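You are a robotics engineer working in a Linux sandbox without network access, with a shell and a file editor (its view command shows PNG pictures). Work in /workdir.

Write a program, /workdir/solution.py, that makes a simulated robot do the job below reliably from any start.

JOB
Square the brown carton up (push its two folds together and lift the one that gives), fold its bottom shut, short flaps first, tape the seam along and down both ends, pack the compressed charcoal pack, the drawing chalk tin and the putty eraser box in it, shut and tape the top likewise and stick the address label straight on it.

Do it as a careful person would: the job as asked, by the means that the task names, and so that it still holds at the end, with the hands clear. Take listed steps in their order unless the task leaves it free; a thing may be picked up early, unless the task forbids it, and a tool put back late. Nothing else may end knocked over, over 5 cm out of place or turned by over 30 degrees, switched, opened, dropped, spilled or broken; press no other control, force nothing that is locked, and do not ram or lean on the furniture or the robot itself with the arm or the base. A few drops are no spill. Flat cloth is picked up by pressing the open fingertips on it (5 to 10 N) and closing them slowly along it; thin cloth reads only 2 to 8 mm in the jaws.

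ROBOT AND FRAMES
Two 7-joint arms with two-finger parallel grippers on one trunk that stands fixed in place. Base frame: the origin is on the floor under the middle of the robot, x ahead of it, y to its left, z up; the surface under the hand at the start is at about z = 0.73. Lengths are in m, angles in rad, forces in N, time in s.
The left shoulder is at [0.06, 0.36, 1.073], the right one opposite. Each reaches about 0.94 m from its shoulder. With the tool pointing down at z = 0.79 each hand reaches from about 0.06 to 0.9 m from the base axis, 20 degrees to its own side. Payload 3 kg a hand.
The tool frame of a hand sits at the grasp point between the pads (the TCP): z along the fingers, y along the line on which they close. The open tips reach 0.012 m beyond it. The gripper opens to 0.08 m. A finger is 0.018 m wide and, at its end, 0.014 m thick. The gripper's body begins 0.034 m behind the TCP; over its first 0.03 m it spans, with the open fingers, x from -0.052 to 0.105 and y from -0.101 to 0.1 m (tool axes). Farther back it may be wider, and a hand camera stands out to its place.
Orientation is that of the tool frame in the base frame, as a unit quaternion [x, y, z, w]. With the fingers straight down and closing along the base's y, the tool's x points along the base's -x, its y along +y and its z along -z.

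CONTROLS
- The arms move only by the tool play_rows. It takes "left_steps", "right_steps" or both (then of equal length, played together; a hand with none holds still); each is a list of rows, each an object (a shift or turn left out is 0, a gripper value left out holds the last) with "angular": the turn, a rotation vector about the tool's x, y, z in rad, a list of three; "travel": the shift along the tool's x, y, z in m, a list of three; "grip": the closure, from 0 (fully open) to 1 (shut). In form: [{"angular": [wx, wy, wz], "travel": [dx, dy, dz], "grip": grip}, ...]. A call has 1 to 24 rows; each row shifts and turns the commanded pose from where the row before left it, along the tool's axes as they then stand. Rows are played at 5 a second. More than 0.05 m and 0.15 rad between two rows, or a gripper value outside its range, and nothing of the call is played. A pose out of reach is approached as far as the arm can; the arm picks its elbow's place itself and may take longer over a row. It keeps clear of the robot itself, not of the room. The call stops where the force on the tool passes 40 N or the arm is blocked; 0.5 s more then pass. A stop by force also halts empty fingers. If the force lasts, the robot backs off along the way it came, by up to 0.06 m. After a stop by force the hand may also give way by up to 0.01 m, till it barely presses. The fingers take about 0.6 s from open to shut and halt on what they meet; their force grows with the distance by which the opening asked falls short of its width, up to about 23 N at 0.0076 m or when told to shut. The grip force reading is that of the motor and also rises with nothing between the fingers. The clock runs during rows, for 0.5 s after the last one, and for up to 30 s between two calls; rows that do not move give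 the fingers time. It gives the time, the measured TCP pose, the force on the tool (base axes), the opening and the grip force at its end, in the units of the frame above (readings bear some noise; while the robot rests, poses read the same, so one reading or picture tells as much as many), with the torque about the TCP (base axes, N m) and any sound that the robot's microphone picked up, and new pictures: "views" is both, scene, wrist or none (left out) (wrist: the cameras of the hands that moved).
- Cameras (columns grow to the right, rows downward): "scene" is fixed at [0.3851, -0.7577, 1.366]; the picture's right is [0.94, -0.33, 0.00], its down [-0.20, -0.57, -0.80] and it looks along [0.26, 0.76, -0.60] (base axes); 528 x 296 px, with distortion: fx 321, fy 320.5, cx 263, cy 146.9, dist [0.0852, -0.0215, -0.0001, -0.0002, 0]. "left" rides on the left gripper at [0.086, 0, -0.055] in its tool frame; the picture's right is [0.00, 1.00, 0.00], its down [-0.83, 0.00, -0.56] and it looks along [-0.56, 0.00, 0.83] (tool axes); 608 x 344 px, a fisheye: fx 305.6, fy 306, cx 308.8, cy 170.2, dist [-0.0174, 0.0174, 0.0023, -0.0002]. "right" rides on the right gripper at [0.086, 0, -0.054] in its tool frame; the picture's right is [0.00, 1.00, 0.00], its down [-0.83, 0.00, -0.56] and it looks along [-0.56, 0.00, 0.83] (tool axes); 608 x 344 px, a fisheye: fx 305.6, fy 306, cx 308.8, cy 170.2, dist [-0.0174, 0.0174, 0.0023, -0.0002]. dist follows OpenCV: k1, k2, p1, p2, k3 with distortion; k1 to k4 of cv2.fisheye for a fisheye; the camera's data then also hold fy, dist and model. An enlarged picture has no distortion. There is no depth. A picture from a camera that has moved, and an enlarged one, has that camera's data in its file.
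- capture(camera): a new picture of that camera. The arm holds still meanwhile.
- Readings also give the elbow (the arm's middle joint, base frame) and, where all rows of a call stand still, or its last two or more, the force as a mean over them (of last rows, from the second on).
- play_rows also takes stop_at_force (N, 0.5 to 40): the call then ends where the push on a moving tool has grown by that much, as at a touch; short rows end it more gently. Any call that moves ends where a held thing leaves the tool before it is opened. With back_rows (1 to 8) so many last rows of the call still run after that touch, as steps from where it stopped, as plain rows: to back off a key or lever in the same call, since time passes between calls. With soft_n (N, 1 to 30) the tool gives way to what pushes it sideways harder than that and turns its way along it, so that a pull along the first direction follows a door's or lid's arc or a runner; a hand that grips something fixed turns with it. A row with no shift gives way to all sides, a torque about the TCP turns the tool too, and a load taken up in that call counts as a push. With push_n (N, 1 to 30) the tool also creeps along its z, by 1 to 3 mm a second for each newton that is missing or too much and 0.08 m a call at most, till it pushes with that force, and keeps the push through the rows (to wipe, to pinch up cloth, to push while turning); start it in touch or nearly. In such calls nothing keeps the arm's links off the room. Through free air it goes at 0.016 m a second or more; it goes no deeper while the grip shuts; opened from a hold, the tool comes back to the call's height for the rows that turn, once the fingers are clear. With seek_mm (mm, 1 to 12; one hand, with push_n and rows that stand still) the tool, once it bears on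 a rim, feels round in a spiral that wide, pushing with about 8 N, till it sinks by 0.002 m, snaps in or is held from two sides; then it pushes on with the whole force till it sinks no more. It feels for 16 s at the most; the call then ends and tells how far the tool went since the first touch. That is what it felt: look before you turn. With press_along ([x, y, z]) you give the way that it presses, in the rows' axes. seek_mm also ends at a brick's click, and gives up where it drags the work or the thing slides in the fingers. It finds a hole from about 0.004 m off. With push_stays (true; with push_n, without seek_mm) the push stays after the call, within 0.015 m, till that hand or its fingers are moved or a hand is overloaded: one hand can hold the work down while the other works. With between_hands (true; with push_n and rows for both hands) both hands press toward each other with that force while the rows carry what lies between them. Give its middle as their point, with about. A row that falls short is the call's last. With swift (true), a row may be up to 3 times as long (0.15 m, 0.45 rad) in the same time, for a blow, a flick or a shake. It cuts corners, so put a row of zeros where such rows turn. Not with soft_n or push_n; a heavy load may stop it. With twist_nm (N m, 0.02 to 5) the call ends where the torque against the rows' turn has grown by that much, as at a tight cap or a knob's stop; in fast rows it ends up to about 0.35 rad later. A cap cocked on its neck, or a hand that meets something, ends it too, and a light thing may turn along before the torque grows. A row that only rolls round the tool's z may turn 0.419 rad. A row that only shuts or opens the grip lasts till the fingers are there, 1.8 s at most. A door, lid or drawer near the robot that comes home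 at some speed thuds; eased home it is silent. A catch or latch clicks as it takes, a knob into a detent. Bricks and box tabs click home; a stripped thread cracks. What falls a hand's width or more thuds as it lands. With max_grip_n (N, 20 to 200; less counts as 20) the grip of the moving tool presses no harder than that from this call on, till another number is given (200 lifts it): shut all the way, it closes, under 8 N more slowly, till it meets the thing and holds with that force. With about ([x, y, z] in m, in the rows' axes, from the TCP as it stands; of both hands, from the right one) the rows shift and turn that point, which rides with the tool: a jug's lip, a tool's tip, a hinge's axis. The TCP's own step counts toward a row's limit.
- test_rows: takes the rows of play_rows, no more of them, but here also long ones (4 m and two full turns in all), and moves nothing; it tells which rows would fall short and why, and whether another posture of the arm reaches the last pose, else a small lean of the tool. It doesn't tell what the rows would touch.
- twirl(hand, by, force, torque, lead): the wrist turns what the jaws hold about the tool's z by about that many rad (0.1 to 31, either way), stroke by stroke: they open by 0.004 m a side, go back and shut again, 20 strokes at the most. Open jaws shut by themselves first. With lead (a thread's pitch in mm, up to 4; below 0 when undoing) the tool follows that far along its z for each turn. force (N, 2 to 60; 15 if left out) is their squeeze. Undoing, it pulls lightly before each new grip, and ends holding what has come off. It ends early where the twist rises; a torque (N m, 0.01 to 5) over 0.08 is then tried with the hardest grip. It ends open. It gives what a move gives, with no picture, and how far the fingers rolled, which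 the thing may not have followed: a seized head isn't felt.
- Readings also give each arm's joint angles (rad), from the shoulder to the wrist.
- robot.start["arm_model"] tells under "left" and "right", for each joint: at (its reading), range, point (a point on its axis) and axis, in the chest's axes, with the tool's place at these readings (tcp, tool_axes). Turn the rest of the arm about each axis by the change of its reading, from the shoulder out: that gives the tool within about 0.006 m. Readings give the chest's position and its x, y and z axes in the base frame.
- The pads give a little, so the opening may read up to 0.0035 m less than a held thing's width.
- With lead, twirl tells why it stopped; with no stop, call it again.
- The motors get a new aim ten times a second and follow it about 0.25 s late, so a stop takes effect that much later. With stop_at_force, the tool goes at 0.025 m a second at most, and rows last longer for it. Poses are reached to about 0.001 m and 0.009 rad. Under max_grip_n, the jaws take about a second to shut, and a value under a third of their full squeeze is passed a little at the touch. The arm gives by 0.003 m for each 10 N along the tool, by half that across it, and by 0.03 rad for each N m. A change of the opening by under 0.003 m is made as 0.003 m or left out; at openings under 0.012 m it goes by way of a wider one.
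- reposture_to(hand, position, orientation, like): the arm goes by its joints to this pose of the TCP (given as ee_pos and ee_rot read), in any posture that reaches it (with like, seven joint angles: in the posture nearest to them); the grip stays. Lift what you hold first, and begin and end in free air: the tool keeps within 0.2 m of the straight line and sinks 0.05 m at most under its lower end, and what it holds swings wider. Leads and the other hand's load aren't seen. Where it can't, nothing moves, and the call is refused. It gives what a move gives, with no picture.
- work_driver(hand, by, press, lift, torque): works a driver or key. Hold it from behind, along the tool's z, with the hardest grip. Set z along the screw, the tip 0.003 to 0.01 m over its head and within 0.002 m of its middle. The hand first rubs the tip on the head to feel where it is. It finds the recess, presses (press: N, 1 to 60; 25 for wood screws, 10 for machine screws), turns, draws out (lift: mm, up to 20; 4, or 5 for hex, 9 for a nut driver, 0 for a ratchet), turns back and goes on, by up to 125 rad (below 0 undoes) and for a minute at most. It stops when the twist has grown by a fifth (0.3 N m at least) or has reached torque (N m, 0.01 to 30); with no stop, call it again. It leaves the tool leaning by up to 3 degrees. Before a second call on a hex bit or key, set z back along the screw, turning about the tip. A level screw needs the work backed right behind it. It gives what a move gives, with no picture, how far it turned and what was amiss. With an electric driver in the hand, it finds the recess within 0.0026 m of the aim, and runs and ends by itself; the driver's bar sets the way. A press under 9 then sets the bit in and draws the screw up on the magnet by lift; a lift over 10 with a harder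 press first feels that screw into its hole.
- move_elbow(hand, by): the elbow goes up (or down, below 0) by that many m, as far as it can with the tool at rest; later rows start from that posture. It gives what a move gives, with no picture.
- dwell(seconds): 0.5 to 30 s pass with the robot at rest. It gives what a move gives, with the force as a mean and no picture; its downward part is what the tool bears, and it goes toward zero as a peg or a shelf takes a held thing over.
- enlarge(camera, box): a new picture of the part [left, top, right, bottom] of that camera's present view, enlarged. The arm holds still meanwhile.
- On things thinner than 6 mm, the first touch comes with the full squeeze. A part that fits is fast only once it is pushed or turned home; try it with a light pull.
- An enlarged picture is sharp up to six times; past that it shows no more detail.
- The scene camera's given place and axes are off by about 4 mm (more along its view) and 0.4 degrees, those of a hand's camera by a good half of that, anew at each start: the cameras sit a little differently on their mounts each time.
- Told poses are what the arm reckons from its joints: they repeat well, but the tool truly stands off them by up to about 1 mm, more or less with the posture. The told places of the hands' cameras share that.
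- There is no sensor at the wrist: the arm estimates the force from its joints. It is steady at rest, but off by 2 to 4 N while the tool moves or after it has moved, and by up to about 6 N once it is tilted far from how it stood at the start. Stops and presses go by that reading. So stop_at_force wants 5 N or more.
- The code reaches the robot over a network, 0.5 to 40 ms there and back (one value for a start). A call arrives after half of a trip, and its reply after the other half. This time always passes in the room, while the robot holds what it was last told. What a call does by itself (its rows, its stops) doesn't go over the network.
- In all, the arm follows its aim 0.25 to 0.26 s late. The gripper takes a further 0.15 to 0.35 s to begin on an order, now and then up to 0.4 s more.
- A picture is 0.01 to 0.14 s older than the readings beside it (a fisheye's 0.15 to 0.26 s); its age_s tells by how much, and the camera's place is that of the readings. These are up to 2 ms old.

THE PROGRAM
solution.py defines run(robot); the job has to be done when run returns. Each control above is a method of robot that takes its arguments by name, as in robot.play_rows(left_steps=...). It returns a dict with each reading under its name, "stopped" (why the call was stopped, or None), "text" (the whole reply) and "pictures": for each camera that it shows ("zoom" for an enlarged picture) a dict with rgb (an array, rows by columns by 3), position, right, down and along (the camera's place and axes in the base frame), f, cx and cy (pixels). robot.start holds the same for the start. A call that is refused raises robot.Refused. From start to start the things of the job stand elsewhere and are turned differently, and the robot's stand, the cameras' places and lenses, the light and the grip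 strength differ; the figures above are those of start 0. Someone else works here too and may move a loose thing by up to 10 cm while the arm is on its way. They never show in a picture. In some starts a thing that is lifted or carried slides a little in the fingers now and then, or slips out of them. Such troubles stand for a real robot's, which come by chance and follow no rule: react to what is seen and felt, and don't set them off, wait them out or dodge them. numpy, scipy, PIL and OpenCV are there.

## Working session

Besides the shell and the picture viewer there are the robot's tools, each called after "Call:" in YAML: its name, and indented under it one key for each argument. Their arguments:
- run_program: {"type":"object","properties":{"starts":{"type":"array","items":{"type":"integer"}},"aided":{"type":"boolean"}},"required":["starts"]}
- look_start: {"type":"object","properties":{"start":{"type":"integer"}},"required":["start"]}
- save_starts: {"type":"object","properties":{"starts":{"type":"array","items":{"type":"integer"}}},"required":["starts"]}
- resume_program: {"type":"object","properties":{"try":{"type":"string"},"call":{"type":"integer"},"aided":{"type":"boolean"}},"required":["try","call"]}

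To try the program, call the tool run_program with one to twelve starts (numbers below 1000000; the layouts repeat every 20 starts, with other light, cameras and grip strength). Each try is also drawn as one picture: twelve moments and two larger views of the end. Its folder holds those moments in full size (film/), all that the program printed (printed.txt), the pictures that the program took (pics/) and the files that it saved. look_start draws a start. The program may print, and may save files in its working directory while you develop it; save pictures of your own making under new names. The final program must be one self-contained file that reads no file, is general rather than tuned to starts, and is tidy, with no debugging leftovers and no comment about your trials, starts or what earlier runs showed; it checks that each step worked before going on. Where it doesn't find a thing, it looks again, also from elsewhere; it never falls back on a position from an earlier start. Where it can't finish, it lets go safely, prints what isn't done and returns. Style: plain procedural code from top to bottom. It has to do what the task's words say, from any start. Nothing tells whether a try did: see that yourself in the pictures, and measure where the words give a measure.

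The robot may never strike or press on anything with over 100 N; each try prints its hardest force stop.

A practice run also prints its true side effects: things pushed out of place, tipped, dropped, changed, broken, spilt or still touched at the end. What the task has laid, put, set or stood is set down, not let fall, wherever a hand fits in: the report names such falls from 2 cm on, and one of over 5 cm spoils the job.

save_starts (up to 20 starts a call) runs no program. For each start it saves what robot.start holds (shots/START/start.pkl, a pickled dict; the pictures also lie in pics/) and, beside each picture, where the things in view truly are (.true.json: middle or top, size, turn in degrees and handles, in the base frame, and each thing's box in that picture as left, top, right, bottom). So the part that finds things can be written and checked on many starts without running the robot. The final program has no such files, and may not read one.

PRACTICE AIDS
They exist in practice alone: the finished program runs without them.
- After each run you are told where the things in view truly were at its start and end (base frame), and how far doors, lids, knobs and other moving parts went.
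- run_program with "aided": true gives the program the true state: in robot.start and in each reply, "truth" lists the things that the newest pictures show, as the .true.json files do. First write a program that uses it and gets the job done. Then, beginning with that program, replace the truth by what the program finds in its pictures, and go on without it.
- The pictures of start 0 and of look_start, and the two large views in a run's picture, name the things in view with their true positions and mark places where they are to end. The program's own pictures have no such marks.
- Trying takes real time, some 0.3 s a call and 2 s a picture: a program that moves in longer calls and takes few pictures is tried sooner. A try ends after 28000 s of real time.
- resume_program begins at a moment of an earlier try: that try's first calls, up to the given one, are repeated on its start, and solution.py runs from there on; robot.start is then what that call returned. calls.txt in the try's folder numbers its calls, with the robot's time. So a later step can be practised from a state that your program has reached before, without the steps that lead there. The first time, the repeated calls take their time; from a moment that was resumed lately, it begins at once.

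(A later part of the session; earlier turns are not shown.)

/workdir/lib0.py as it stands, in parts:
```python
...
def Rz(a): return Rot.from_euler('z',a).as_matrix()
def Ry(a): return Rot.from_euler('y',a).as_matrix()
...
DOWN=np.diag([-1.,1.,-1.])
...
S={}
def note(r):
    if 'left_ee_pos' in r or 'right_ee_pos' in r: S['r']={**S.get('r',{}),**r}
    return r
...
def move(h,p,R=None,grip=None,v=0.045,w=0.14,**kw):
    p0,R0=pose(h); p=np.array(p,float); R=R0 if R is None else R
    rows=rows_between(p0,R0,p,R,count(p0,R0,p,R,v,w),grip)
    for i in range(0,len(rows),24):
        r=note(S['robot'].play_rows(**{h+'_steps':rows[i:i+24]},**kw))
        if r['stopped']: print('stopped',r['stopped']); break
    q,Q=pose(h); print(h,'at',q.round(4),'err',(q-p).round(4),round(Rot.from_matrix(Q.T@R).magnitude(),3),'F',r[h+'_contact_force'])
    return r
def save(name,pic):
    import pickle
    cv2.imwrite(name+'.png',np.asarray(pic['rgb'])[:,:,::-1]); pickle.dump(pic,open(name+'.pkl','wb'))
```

View /workdir/runs/002_start0/film.png

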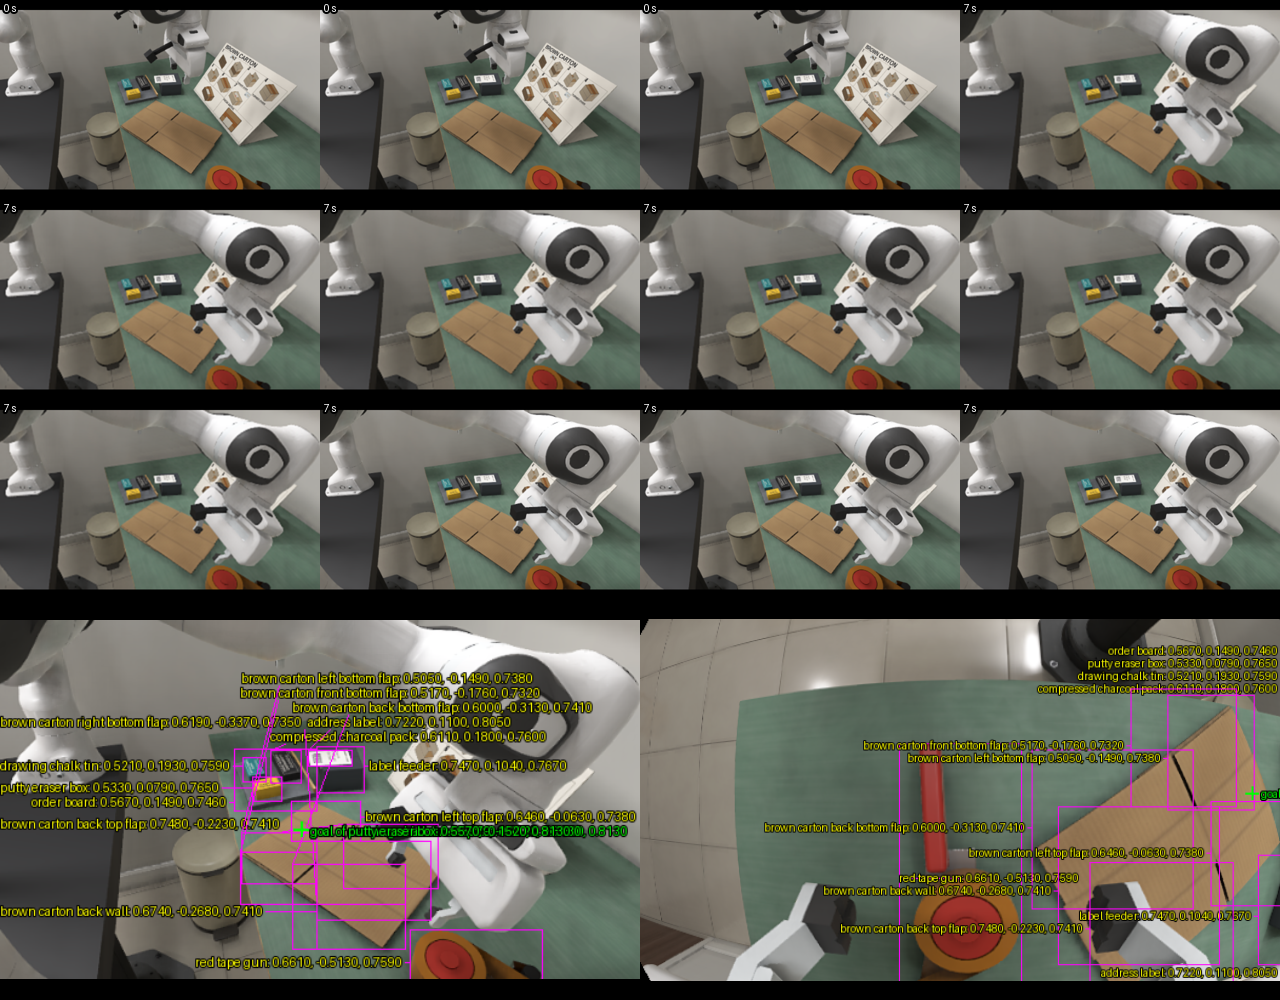

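```bash
cd /workdir; cat > tile.py <<'EOF'
import sys,cv2,numpy as np,os
# tile.py out cols cellw files...
out,cols,w=sys.argv[1],int(sys.argv[2]),int(sys.argv[3])
ims=[]
for f in sys.argv[4:]:
    im=cv2.imread(f)
    if im is None: continue
    im=cv2.resize(im,(w,int(im.shape[0]*w/im.shape[1])),interpolation=cv2.INTER_AREA if w<im.shape[1] else cv2.INTER_CUBIC)
    cv2.putText(im,os.path.basename(f)[:-4],(3,14),0,0.45,(0,255,255),1); ims.append(im)
rows=[]
for i in range(0,len(ims),cols):
    r=ims[i:i+cols]; h=max(x.shape[0] for x in r)
    row=np.zeros((h,w*cols,3),np.uint8)
    for j,x in enumerate(r): row[:x.shape[0],j*w:(j+1)*w]=x
    rows.append(row)
cv2.imwrite(out,np.vstack(rows))
EOF
cd runs/002_start0; python3 ../../tile.py ../../v/t.png 2 700 a.png b.png c.png d.png e.png f.png
```

```text
(no output)
```

View /workdir/v/t.png

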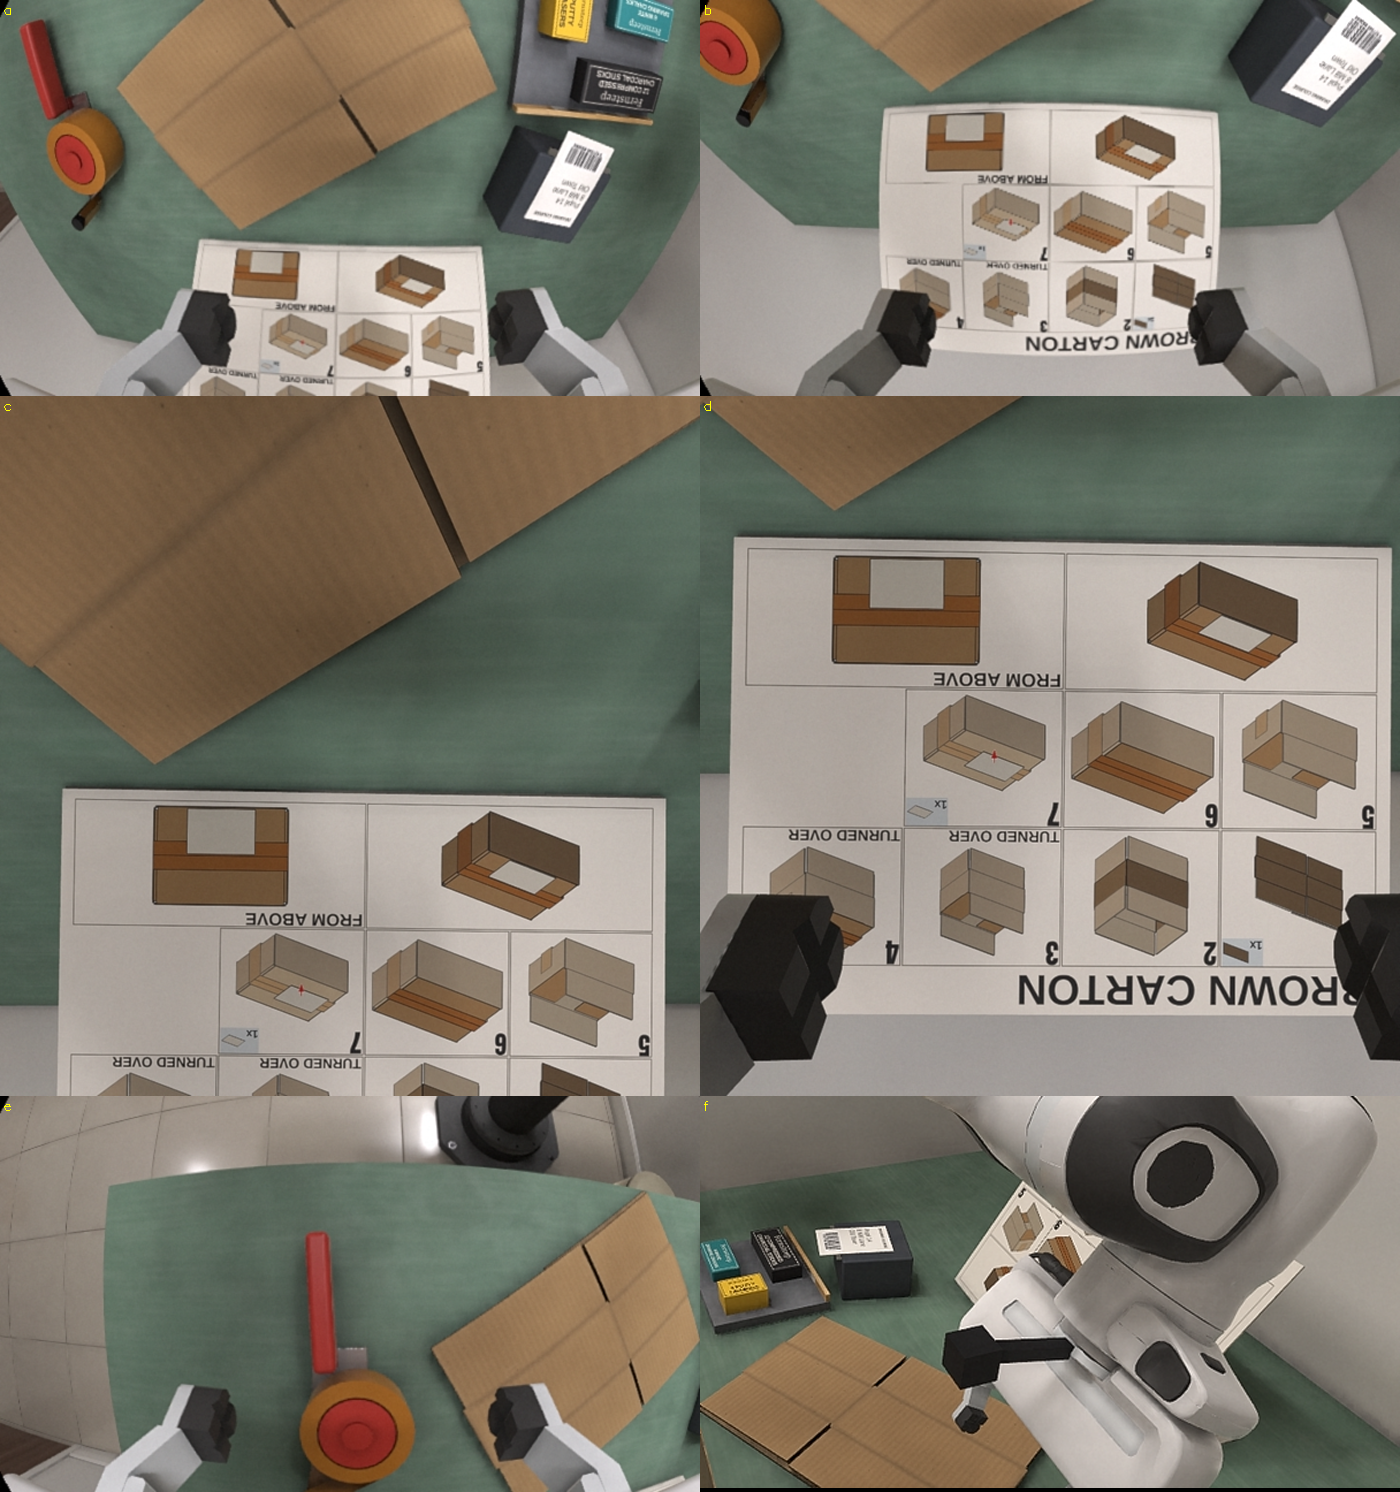

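```bash
cd /workdir; cat >> lib0.py <<'EOF'
CAMP=np.array([0.086,0,-0.055]); CAMA=np.array([-0.5631,0,0.8264])
def look_pose(target,dist,az,el):
    """camera looks at target from dist, heading az, el below horizontal"""
    R=Rz(az)@Ry((el-55.73*D))@DOWN
    c=np.array(target)-dist*(R@CAMA)
    return c-R@CAMP,R
def shot(name,cam,box=None):
    rb=S['robot']
    if box is None: r=rb.capture(camera=cam); p=r['pictures'][cam]
    else: r=rb.enlarge(camera=cam,box=list(box)); p=r['pictures']['zoom']
    save(name,p); return p
EOF
cat > e1.py <<'EOF'
def run(robot):
    S['robot']=robot; note(robot.start)
    g=np.array([0.70,-0.505,0.759])
    for k,(t,d,az,el) in enumerate([((0.68,-0.505,0.76),0.33,0,88),((0.76,-0.48,0.76),0.24,0,75),((0.74,-0.49,0.76),0.26,-70,45),((0.74,-0.49,0.76),0.26,80,45),((0.70,-0.49,0.76),0.26,0,40),((0.62,-0.50,0.76),0.26,-80,50)]):
        p,R=look_pose(t,d,az*D,el*D)
        if k in (3,4): move('right',[0.65,-0.5,1.05],DOWN)
        move('right',p,R)
        shot(f'g{k}','right'); shot(f'gz{k}','right',(190,40,430,250))
    move('right',[0.55,-0.45,1.05],DOWN)
    for k,(t,d,az,el) in enumerate([((0.72,0.11,0.80),0.24,0,80),((0.72,0.11,0.79),0.24,-60,40),((0.54,-0.04,0.735),0.22,-59,40)]):
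        p,R=look_pose(t,d,az*D,el*D)
        move('left',p,R)
        shot(f'l{k}','left'); shot(f'lz{k}','left',(190,40,430,250))
    move('left',[0.6,0.3,1.05],DOWN)
    p,R=look_pose((0.73,-0.362,0.738),0.22,100*D,45*D)
    move('right',p,R); shot('c','right'); shot('cz','right',(190,40,430,250))
EOF
cat lib0.py e1.py > solution.py
```

```text
(no output)
```

Call:
run_program:
  starts: [0]

```text
start 0: the program ran to its end; ended at 34 s after 34 calls; force stops 0; side effects: none; picture: runs/003_start0/film.png
truly, at the start (base frame, m): brown carton middle [0.591, -0.132, 0.732], turned -59.0 degrees; compressed charcoal pack middle [0.611, 0.18, 0.76], turned -89.0 degrees; brown carton inside top [0.557, -0.152, 0.813], turned -59.0 degrees; drawing chalk tin middle [0.521, 0.193, 0.759], turned -89.0 degrees; putty eraser box middle [0.533, 0.079, 0.765], turned 1.0 degrees; address label middle [0.722, 0.11, 0.805], turned -103.0 degrees; order board middle [0.567, 0.149, 0.746], turned -89.0 degrees; brown carton back bottom flap middle [0.6, -0.313, 0.741], turned to 0.0 degrees (shut 90.0, open 0.0); brown carton back wall middle [0.674, -0.268, 0.741], turned to 178.0 degrees (shut 90.0, open 0.0); label feeder middle [0.747, 0.104, 0.767], turned -103.0 degrees; brown carton right bottom flap middle [0.619, -0.337, 0.735], turned to -0.0 degrees (shut 90.0, open 0.0); brown carton back top flap middle [0.748, -0.223, 0.741], turned to 0.0 degrees (shut 90.0, open 0.0); brown carton front bottom flap middle [0.517, -0.176, 0.732], turned to 0.0 degrees (shut 90.0, open 0.0); brown carton left bottom flap middle [0.505, -0.149, 0.738], turned to 0.0 degrees (shut 90.0, open 0.0); brown carton left wall middle [0.576, -0.106,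 0.738], turned to 2.0 degrees (shut 90.0, open 0.0); brown carton front top flap middle [0.665, -0.087, 0.732], turned to 0.0 degrees (shut 90.0, open 0.0)
truly, at the end (base frame, m): brown carton middle [0.591, -0.132, 0.732], turned -59.0 degrees; compressed charcoal pack middle [0.611, 0.18, 0.76], turned -89.0 degrees; brown carton inside top [0.557, -0.152, 0.813], turned -59.0 degrees; drawing chalk tin middle [0.521, 0.193, 0.759], turned -89.0 degrees; putty eraser box middle [0.533, 0.079, 0.765], turned 1.0 degrees; address label middle [0.722, 0.11, 0.805], turned -103.0 degrees; red tape gun middle [0.661, -0.513, 0.759], turned 3.0 degrees; brown carton right wall middle [0.69, -0.294, 0.735], turned to 2.0 degrees (shut 90.0, open 0.0); brown carton right bottom flap middle [0.619, -0.337, 0.735], turned to -0.0 degrees (shut 90.0, open 0.0); brown carton back wall middle [0.674, -0.268, 0.741], turned to 178.0 degrees (shut 90.0, open 0.0); brown carton right top flap middle [0.76, -0.251, 0.735], turned to -0.0 degrees (shut 90.0, open 0.0); brown carton back bottom flap middle [0.6, -0.313, 0.741], turned to 0.0 degrees (shut 90.0, open 0.0); brown carton back top flap middle [0.748, -0.223, 0.741], turned to 0.0 degrees (shut 90.0, open 0.0); leaflet middle [0.968, -0.161, 0.863], turned -92.0 degrees; order board middle [0.567, 0.149, 0.746], turned -89.0 degrees; brown carton front bottom flap middle [0.517, -0.176, 0.732], turned to 0.0 degrees (shut 90.0, open 0.0)
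truly, parts that move: brown carton back bottom flap turns from 90 (shut) to 0 (open) degrees: 0 at the start, 0 to 0 on the way, 0 at the end; brown carton back wall turns from 90 (shut) to 0 (open) degrees: 178 at the start, 178 to 178 on the way, 178 at the end; brown carton right bottom flap turns from 90 (shut) to 0 (open) degrees: -0 at the start, -0 to -0 on the way, -0 at the end; brown carton back top flap turns from 90 (shut) to 0 (open) degrees: 0 at the start, 0 to 0 on the way, 0 at the end; brown carton front bottom flap turns from 90 (shut) to 0 (open) degrees: 0 at the start, 0 to 0 on the way, 0 at the end; brown carton left bottom flap turns from 90 (shut) to 0 (open) degrees: 0 at the start, 0 to 0 on the way, 0 at the end; brown carton left wall turns from 90 (shut) to 0 (open) degrees: 2 at the start, 2 to 2 on the way, 2 at the end; brown carton front top flap turns from 90 (shut) to 0 (open) degrees: 0 at the start, 0 to 0 on the way, 0 at the end
right at [ 0.7113 -0.5054  0.9985] err [-0.0005 -0.0004  0.0011] 0.003 F [0.8, -1.2, -2.3]
right at [ 0.7608 -0.4809  0.9103] err [-0.0001 -0.0009 -0.0012] 0.005 F [0.8, 0.1, 0.8]
right at [ 0.7097 -0.4061  0.9058] err [ 0.0002  0.0002 -0.    ] 0.005 F [1.5, -2.2, 0.3]
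right at [ 0.6504 -0.5008  1.0493] err [ 0.0004 -0.0008 -0.0007] 0.01 F [0.6, -0.9, 0.2]
right at [ 0.724  -0.5765  0.9069] err [-0.0005  0.0013  0.0011] 0.002 F [-0.6, -2.4, 1.0]
right at [ 0.6504 -0.5009  1.0498] err [ 0.0004 -0.0009 -0.0002] 0.003 F [-0.9, -1.7, -0.9]
right at [ 0.5988 -0.4897  0.8979] err [0.0003 0.0003 0.0004] 0.006 F [1.4, -2.2, 1.5]
right at [ 0.6067 -0.4249  0.9127] err [-0.0001  0.0002 -0.0003] 0.005 F [0.6, -2.6, 0.0]
right at [ 0.5512 -0.4501  1.0496] err [ 0.0012 -0.0001 -0.0004] 0.009 F [1.0, -1.7, -0.4]
left at [0.731  0.1129 0.9531] err [-0.0031  0.0029  0.0022] 0.011 F [-2.7, 0.1, -0.3]
left at [0.6772 0.1843 0.9157] err [ 0.0003 -0.0003  0.0011] 0.013 F [-0.7, 0.9, 1.4]
left at [0.5041 0.0206 0.8475] err [ 0.0006 -0.0001  0.0007] 0.011 F [-1.5, 1.4, 0.3]
left at [0.6008 0.2998 1.0505] err [ 0.0008 -0.0002  0.0005] 0.006 F [0.3, 0.2, 0.2]
right at [ 0.7401 -0.4216  0.8557] err [-0.0005  0.0003  0.0002] 0.005 F [-1.6, -0.8, 2.1]
```

```bash
cd /workdir/runs/003_start0; python3 ../../tile.py ../../v/t.png 3 520 g0.png g1.png g2.png gz0.png gz1.png gz2.png g3.png g4.png g5.png gz3.png gz4.png gz5.png;  python3 ../../tile.py ../../v/t2.png 4 420 l0.png l1.png l2.png c.png lz0.png lz1.png lz2.png cz.png
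```

```text
(no output)
```

View /workdir/v/t.png

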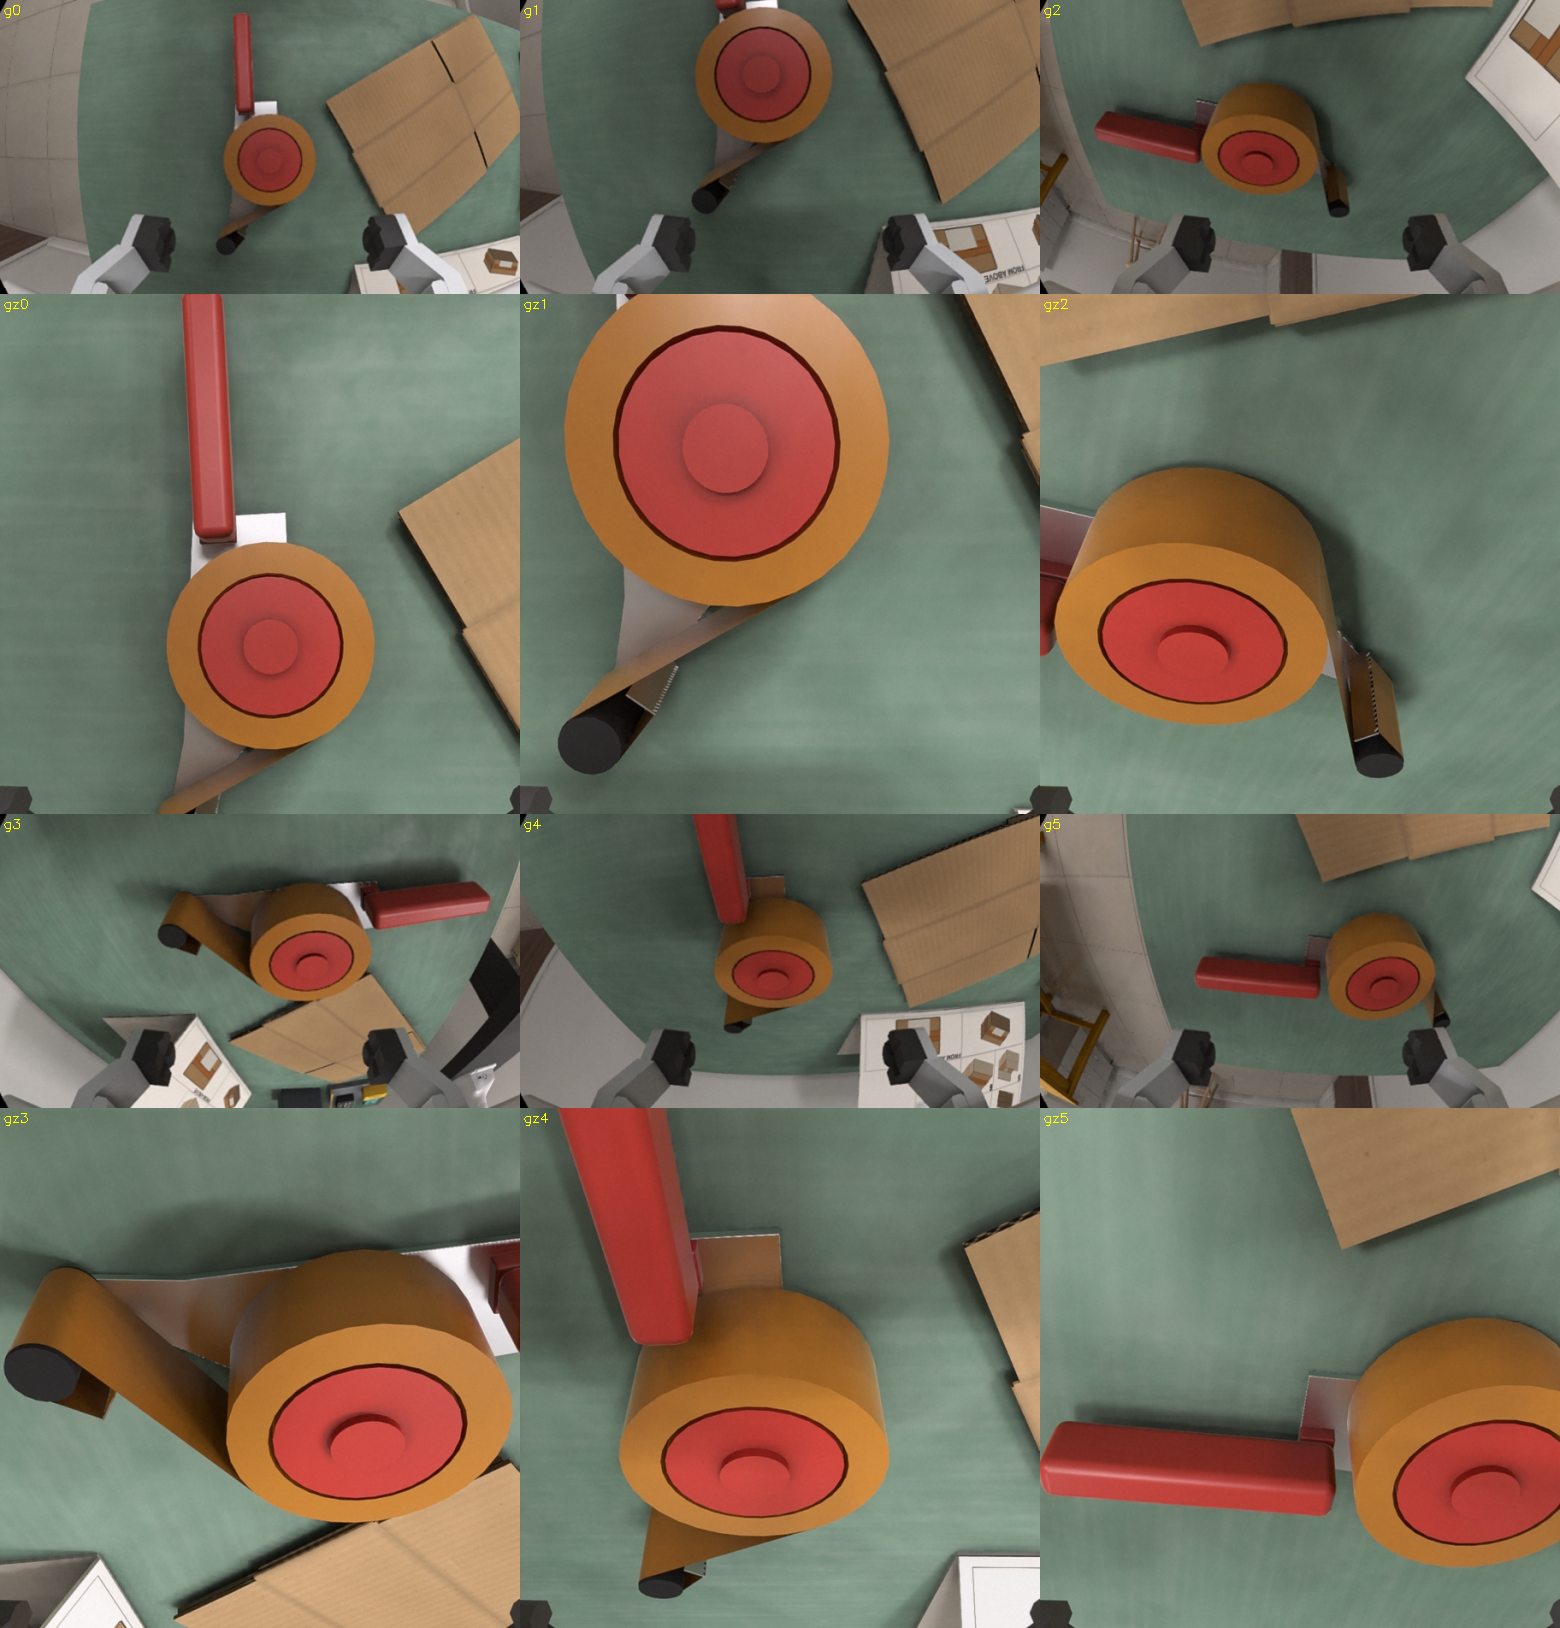

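View /workdir/v/t2.png

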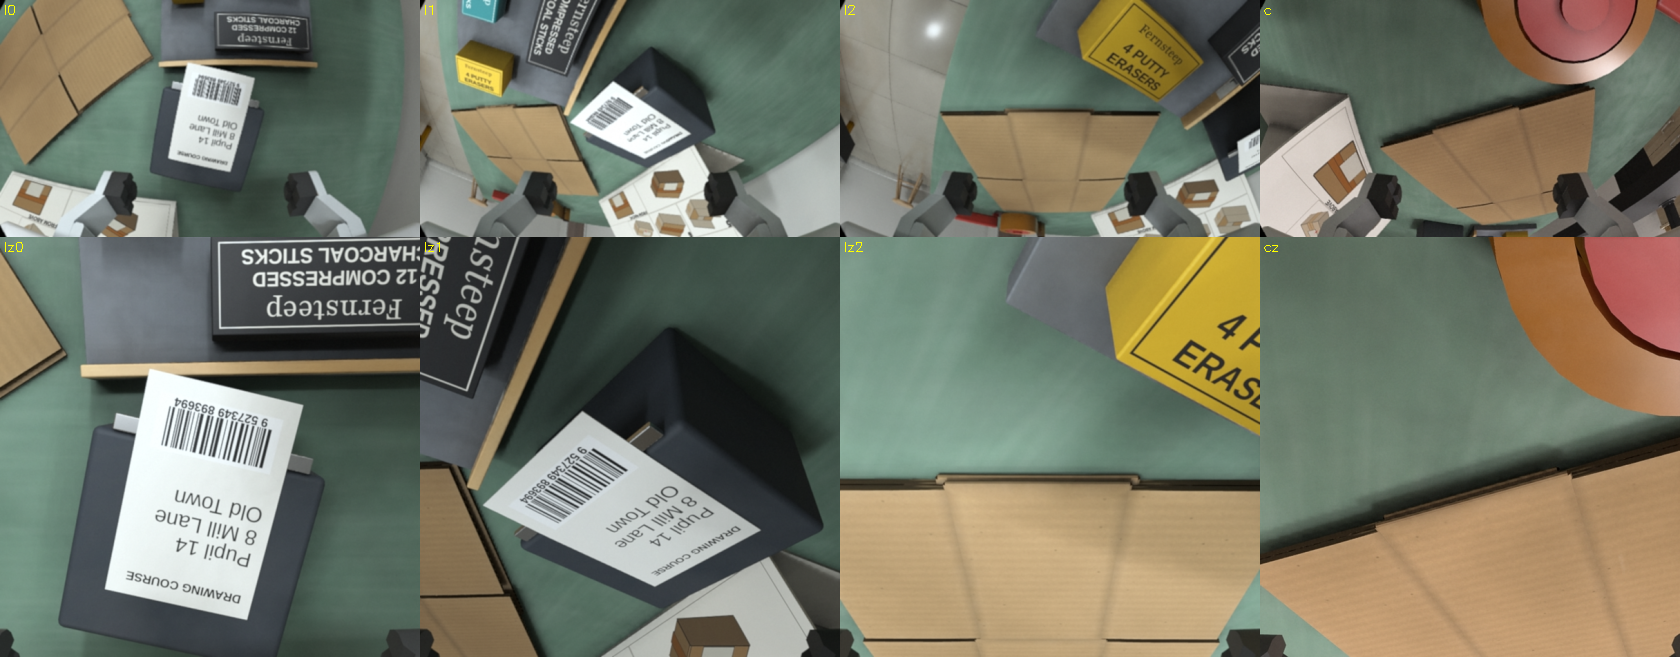

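```bash
cd /workdir; cat > lib0.py <<'EOF'
import numpy as np, cv2, time, pickle
from scipy.spatial.transform import Rotation as Rot
np.set_printoptions(suppress=True,linewidth=160)
def Rz(a): return Rot.from_euler('z',a).as_matrix()
def Ry(a): return Rot.from_euler('y',a).as_matrix()
def Rx(a): return Rot.from_euler('x',a).as_matrix()
def RV(axis,a): return Rot.from_rotvec(np.array(axis,float)/np.linalg.norm(axis)*a).as_matrix()
def V(*a): return np.array(a,float)
def unit(v): return np.array(v,float)/np.linalg.norm(v)
DOWN=np.diag([-1.,1.,-1.]); UP=V(0,0,1)
D=np.pi/180
TZ=0.73
S={'cmd':{},'n':0}
L,R_='left','right'
def tool(z,x):
    z=unit(z); x=unit(np.array(x,float)-z*np.dot(x,z)); return np.column_stack([x,np.cross(z,x),z])
def note(r):
    S['r']={**S.get('r',{}),**r}
    if r.get('truth'):
        tr=r['truth']; tr=tr['things'] if isinstance(tr,dict) else tr
        S['fresh']={t['name']:t for t in tr}
        S.setdefault('T',{}).update(S['fresh'])
    return r
def begin(robot):
    S['robot']=robot; note(robot.start)
    for h in (L,R_): S['cmd'][h]=pose(h)
def pose(h):
    r=S['r']; return np.array(r[h+'_ee_pos']),Rot.from_quat(r[h+'_ee_rot']).as_matrix()
def force(h): return np.array(S['r'][h+'_contact_force'])
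def ang(R0,R1): return Rot.from_matrix(R0.T@R1).magnitude()
def between(a,b,t):
    return a[0]+(b[0]-a[0])*t, a[1]@Rot.from_rotvec(Rot.from_matrix(a[1].T@b[1]).as_rotvec()*t).as_matrix()
def play(paths,grip=None,v=0.045,w=0.14,quiet=False,**kw):
    """paths: hand -> equal-length lists of (p,R) key poses"""
    hands=list(paths); n=len(paths[hands[0]])
    cur={h:S['cmd'][h] for h in hands}; seq={h:[] for h in hands}
    for k in range(n):
        m=max(max(np.linalg.norm(paths[h][k][0]-cur[h][0])/v,ang(cur[h][1],paths[h][k][1])/w) for h in hands)
        m=max(1,int(np.ceil(m-1e-6)))
        for h in hands:
            seq[h]+=[between(cur[h],paths[h][k],(i+1)/m) for i in range(m)]; cur[h]=paths[h][k]
    N=len(seq[hands[0]])
    for i in range(0,N,24):
        args={}
        for h in hands:
            p0,R0=S['cmd'][h]; rows=[]
            for p,R in seq[h][i:i+24]:
                row={'travel':(R0.T@(p-p0)).tolist(),'angular':Rot.from_matrix(R0.T@R).as_rotvec().tolist()}
                if grip and h in grip: row['grip']=float(grip[h])
                rows.append(row); p0,R0=p,R
            args[h+'_steps']=rows; S['cmd'][h]=(p0,R0)
        r=note(S['robot'].play_rows(**args,**kw)); S['n']+=1
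        if r['stopped']:
            print('STOPPED',r['stopped'])
            for h in hands: S['cmd'][h]=pose(h)
            break
    if not quiet:
        for h in hands:
            q,Q=pose(h); print(f"#{S['n']}",h[0],q.round(4),'err',((q-cur[h][0])*1000).round(1),round(ang(Q,cur[h][1]),3),'F',r[h+'_contact_force'],'op',r[h+'_opening'])
    return r
def move(h,p,R=None,grip=None,**kw):
    return play({h:[(np.array(p,float),S['cmd'][h][1] if R is None else R)]},None if grip is None else {h:grip},**kw)
def shift(h,d,**kw): return move(h,S['cmd'][h][0]+np.array(d,float),**kw)
def setgrip(h,g,**kw): return move(h,S['cmd'][h][0],grip=g,**kw)
def dwell(t):
    r=note(S['robot'].dwell(seconds=t)); S['n']+=1; return r
def save(name,pic):
    cv2.imwrite(name+'.png',np.asarray(pic['rgb'])[:,:,::-1]); pickle.dump(pic,open(name+'.pkl','wb'))
CAMP=np.array([0.086,0,-0.055]); CAMA=np.array([-0.5631,0,0.8264])
def look_pose(target,dist,az,el):
    R=Rz(az)@Ry((el-55.73*D))@DOWN
    c=np.array(target)-dist*(R@CAMA)
    return c-R@CAMP,R
def shot(name,cam='scene',box=None):
    rb=S['robot']; S['n']+=1
    if box is None: r=note(rb.capture(camera=cam)); p=r['pictures'][cam]
    else: r=note(rb.enlarge(camera=cam,box=[int(b) for b in box])); p=r['pictures']['zoom']
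    save(name,p); return p
def sshot(name,c,half=0.22):
    p=S.get('scene') or S['robot'].start['pictures'].get('scene')
    if p is None: p=shot('scene')
    S['scene']=p
    d=np.array(c)-p['position']; z=d@p['along']; u=p['cx']+p['f']*(d@p['right'])/z; v=p['cy']+p['f']*(d@p['down'])/z; r=p['f']*half/z
    return shot(name,'scene',(max(0,u-r),max(0,v-r),min(527,u+r),min(295,v+r)))
def state(tag=''):
    T=S.get('fresh',{}); c=T.get('brown carton')
    s=' '.join(''.join(w[0] for w in k.split()[2:])+'=%.0f'%t['now'] for k,t in sorted(T.items()) if 'now' in t)
    print('  ST',tag,'t=%.0f'%S['r']['time'],s,(c['centre'],c['yaw'],c['tilt']) if c else '')
EOF
cat > e1.py <<'EOF'
def run(robot):
    begin(robot)
    c=S['T']['brown carton']; O=V(*c['centre'][:2],TZ); a=c['yaw']*D
    ex=V(np.cos(a),np.sin(a),0); ez=np.cross(UP,ex)
    A=O-0.11*ex; B=O+0.11*ex; C=O+0.27*ex
    RL=tool(-UP,-ex); RR=tool(-UP,ex)
    pl=A-0.02*ex+0.0135*UP; pr=C+0.02*ex+0.0135*UP
    play({L:[(pl+0.15*UP,RL),(pl+0.02*UP,RL)],R_:[(pr+0.15*UP,RR),(pr+0.02*UP,RR)]},{L:0.4,R_:0.4})
    play({L:[(pl,RL)],R_:[(pr,RR)]},v=0.01)
    sshot('a0',O+0.08*ex,0.3); state()
    for i in range(6):
        play({L:[(pl+min(i+1,4)*0.003*ex,RL)],R_:[(pr-(i+1)*0.003*ex,RR)]},v=0.01); state()
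    for th in (5,10,15,20,30):
        t=th*D
        move(R_,B+0.16*(np.cos(t)*ex+np.sin(t)*UP)+0.006*ex+0.006*UP,v=0.005); state()
        sshot(f'a{th}',O+0.08*ex,0.3); state()
EOF
cat lib0.py e1.py > solution.py
```

```text
(no output)
```

Call:
run_program:
  starts: [11]
  aided: true

```text
start 11: the program ran to its end; ended at 19 s after 19 calls; force stops 6, the hardest at 44 N; side effects: parcel label feed is still touched; picture: runs/004_start11/film.png
truly, at the start (base frame, m): brown carton middle [0.593, -0.155, 0.732], turned -90.0 degrees; compressed charcoal pack middle [0.589, 0.136, 0.76], turned -89.0 degrees; brown carton inside top [0.553, -0.155, 0.813], turned -90.0 degrees; drawing chalk tin middle [0.499, 0.151, 0.759], turned -89.0 degrees; putty eraser box middle [0.51, 0.036, 0.765], turned 1.0 degrees; address label middle [0.699, 0.033, 0.805], turned -86.0 degrees; brown carton back wall middle [0.593, -0.315, 0.741], turned to 178.0 degrees (shut 90.0, open 0.0); order board middle [0.544, 0.106, 0.746], turned -89.0 degrees; brown carton back top flap middle [0.679, -0.315, 0.741], turned to 0.0 degrees (shut 90.0, open 0.0); brown carton right wall middle [0.593, -0.345, 0.735], turned to 2.0 degrees (shut 90.0, open 0.0); brown carton right top flap middle [0.675, -0.345, 0.735], turned to -0.0 degrees (shut 90.0, open 0.0); brown carton back bottom flap middle [0.507, -0.315, 0.741], turned to 0.0 degrees (shut 90.0, open 0.0); brown carton right bottom flap middle [0.511, -0.345, 0.735], turned to -0.0 degrees (shut 90.0, open 0.0); label feeder middle [0.725, 0.035, 0.767], turned -86.0 degrees; red tape gun middle [0.661, -0.531, 0.759], turned 23.0 degrees; brown carton front top flap middle [0.679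, -0.155, 0.732], turned to 0.0 degrees (shut 90.0, open 0.0)
truly, at the end (base frame, m): brown carton middle [0.594, -0.147, 0.732], turned -90.0 degrees; compressed charcoal pack middle [0.589, 0.136, 0.76], turned -89.0 degrees; brown carton inside top [0.555, -0.147, 0.813], turned -90.0 degrees; drawing chalk tin middle [0.499, 0.151, 0.759], turned -89.0 degrees; putty eraser box middle [0.51, 0.036, 0.765], turned 1.0 degrees; address label middle [0.699, 0.033, 0.805], turned -86.0 degrees; brown carton left wall middle [0.594, -0.117, 0.738], turned to 2.0 degrees (shut 90.0, open 0.0); brown carton right wall middle [0.594, -0.337, 0.735], turned to 2.0 degrees (shut 90.0, open 0.0); brown carton left top flap middle [0.677, -0.117, 0.738], turned to 0.0 degrees (shut 90.0, open 0.0); brown carton left bottom flap middle [0.512, -0.117, 0.738], turned to 0.0 degrees (shut 90.0, open 0.0); brown carton back wall middle [0.594, -0.307, 0.741], turned to 178.0 degrees (shut 90.0, open 0.0); brown carton right bottom flap middle [0.511, -0.337, 0.735], turned to -0.0 degrees (shut 90.0, open 0.0); brown carton right top flap middle [0.676, -0.337, 0.735], turned to -0.0 degrees (shut 90.0, open 0.0); brown carton front top flap middle [0.681, -0.147, 0.732], turned to 0.0 degrees (shut 90.0, open 0.0); label feeder middle [0.725, 0.035, 0.767], turned -86.0 degrees; brown carton front bottom flap middle [0.508, -0.147, 0.732], turned to 0.0 degrees (shut 90.0, open 0.0)
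truly, parts that move: brown carton back wall turns from 90 (shut) to 0 (open) degrees: 178 at the start, 178 to 178 on the way, 178 at the end; brown carton back top flap turns from 90 (shut) to 0 (open) degrees: 0 at the start, 0 to 0 on the way, 0 at the end; brown carton right wall turns from 90 (shut) to 0 (open) degrees: 2 at the start, 2 to 2 on the way, 2 at the end; brown carton right top flap turns from 90 (shut) to 0 (open) degrees: -0 at the start, -0 to -0 on the way, -0 at the end; brown carton back bottom flap turns from 90 (shut) to 0 (open) degrees: 0 at the start, 0 to 0 on the way, 0 at the end; brown carton right bottom flap turns from 90 (shut) to 0 (open) degrees: -0 at the start, -0 to -0 on the way, -0 at the end; brown carton front top flap turns from 90 (shut) to 0 (open) degrees: 0 at the start, 0 to 0 on the way, 0 at the end; brown carton left wall turns from 90 (shut) to 0 (open) degrees: 2 at the start, 2 to 2 on the way, 2 at the end
. ] 0.006 F [-0.9, 1.0, 1.0] op 0.048
  ST  t=9 bw=178 lbf=0 ltf=0 lw=2 rbf=-0 rtf=-0 rw=2 ([0.593, -0.155, 0.732], -90.0, 0)
STOPPED stopped in row 3 (left hand): the force on the tool passed its limit at 40 N (the readings are from after the stop); the commanded pose is now the measured one
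#7 l [ 0.6022 -0.036   0.7638] err [ 9.2  1.  20.3] 0.1 F [-0.5, -0.9, 0.2] op 0.048
#7 r [ 0.5924 -0.4341  0.7434] err [-0.6 -1.1 -0.1] 0.006 F [-1.2, 0.5, 0.9] op 0.048
  ST  t=10 bw=178 ftf=0 lbf=0 ltf=0 lw=2 rbf=-0 rtf=-0 rw=2 ([0.593, -0.154, 0.732], -90.0, 0)
#8 l [ 0.601  -0.0367  0.7646] err [ 8.   0.3 21.1] 0.08 F [3.7, 8.7, 34.1] op 0.048
#8 r [ 0.5931 -0.4291  0.7439] err [0.1 0.9 0.4] 0.006 F [-0.9, -0.6, 1.2] op 0.048
  ST  t=11 bbf=0 bw=178 ftf=0 lbf=0 ltf=0 lw=2 rbf=-0 rtf=-0 rw=2 ([0.594, -0.15, 0.732], -90.0, 0)
#9 l [ 0.6011 -0.0369  0.7646] err [ 8.1  0.1 21.1] 0.083 F [1.7, 8.5, 33.4] op 0.048
#9 r [ 0.5928 -0.4259  0.7441] err [-0.2  1.1  0.6] 0.006 F [-0.5, -0.4, 1.1] op 0.048
  ST  t=12 bbf=0 bw=178 ftf=0 lbf=0 ltf=0 lw=2 rbf=-0 rtf=-0 rw=2 ([0.594, -0.147, 0.732], -90.0, 0)
#10 r [ 0.593  -0.4303  0.7498] err [ 0.   0.1 -0.1] 0.005 F [-1.4, -0.1, 1.7] op 0.048
  ST  t=14 bw=178 ftf=0 lbf=0 ltf=0 lw=2 rbf=-0 rtf=-0 rw=2 ([0.594, -0.147, 0.732], -90.0, 0)
  ST  t=14 bw=178 ftf=0 lbf=0 ltf=0 lw=2 rbf=-0 rtf=-0 rw=2 ([0.594, -0.147, 0.732], -90.0, 0)
#12 r [ 0.5932 -0.4277  0.7639] err [0.2 0.9 0.1] 0.005 F [-0.8, 0.5, 0.5] op 0.048
  ST  t=15 bw=178 ftf=0 lbf=0 ltf=0 lw=2 rbf=-0 rtf=-0 rw=2 ([0.594, -0.147, 0.732], -90.0, 0)
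  ST  t=15 bw=178 ftf=0 lbf=0 ltf=0 lw=2 rbf=-0 rtf=-0 rw=2 ([0.594, -0.147, 0.732], -90.0, 0)
#14 r [ 0.5928 -0.4254  0.7773] err [-0.2  0.1 -0.1] 0.005 F [-0.6, 0.2, 0.9] op 0.048
  ST  t=16 bw=178 ftf=0 lbf=0 ltf=0 lw=2 rbf=-0 rtf=-0 rw=2 ([0.594, -0.147, 0.732], -90.0, 0)
  ST  t=16 bw=178 ftf=0 lbf=0 ltf=0 lw=2 rbf=-0 rtf=-0 rw=2 ([0.594, -0.147, 0.732], -90.0, 0)
#16 r [ 0.5928 -0.4211  0.7901] err [-0.2  0.3 -0.6] 0.005 F [-0.7, 1.6, -0.6] op 0.048
  ST  t=17 bw=178 ftf=0 lbf=0 ltf=0 lw=2 rbf=-0 rtf=-0 rw=2 ([0.594, -0.147, 0.732], -90.0, 0)
  ST  t=17 bw=178 ftf=0 lbf=0 ltf=0 lw=2 rbf=-0 rtf=-0 rw=2 ([0.594, -0.147, 0.732], -90.0, 0)
#18 r [ 0.5929 -0.4086  0.8153] err [-0.1  1.  -0.7] 0.005 F [-0.6, 0.1, -1.8] op 0.048
  ST  t=19 bw=178 fbf=0 ftf=0 lbf=0 ltf=0 lw=2 rbf=-0 rtf=-0 rw=2 ([0.594, -0.147, 0.732], -90.0, 0)
  ST  t=19 bw=178 fbf=0 ftf=0 lbf=0 ltf=0 lw=2 rbf=-0 rtf=-0 rw=2 ([0.594, -0.147, 0.732], -90.0, 0)
```

```bash
cd /workdir; python3 - <<'EOF'
s=open('lib0.py').read()
s=s.replace("""            for h in hands: S['cmd'][h]=pose(h)
            break""","""            for h in hands: S['cmd'][h]=pose(h)
            if 'stop_at_force' not in kw: raise Halt()
            break""")
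s=s.replace("def Rz(a)","class Halt(Exception): pass\ndef run(robot):\n    begin(robot)\n    try: job()\n    except Halt: shot('halt'); state('halt')\ndef Rz(a)",1)
open('lib0.py','w').write(s)
s=open('e1.py').read()
s=s.replace("def run(robot):\n    begin(robot)\n","def job():\n").replace("v=0.005); state()","v=0.005)")
open('e1.py','w').write(s)
EOF
cat lib0.py e1.py > solution.py
```

```text
(no output)
```

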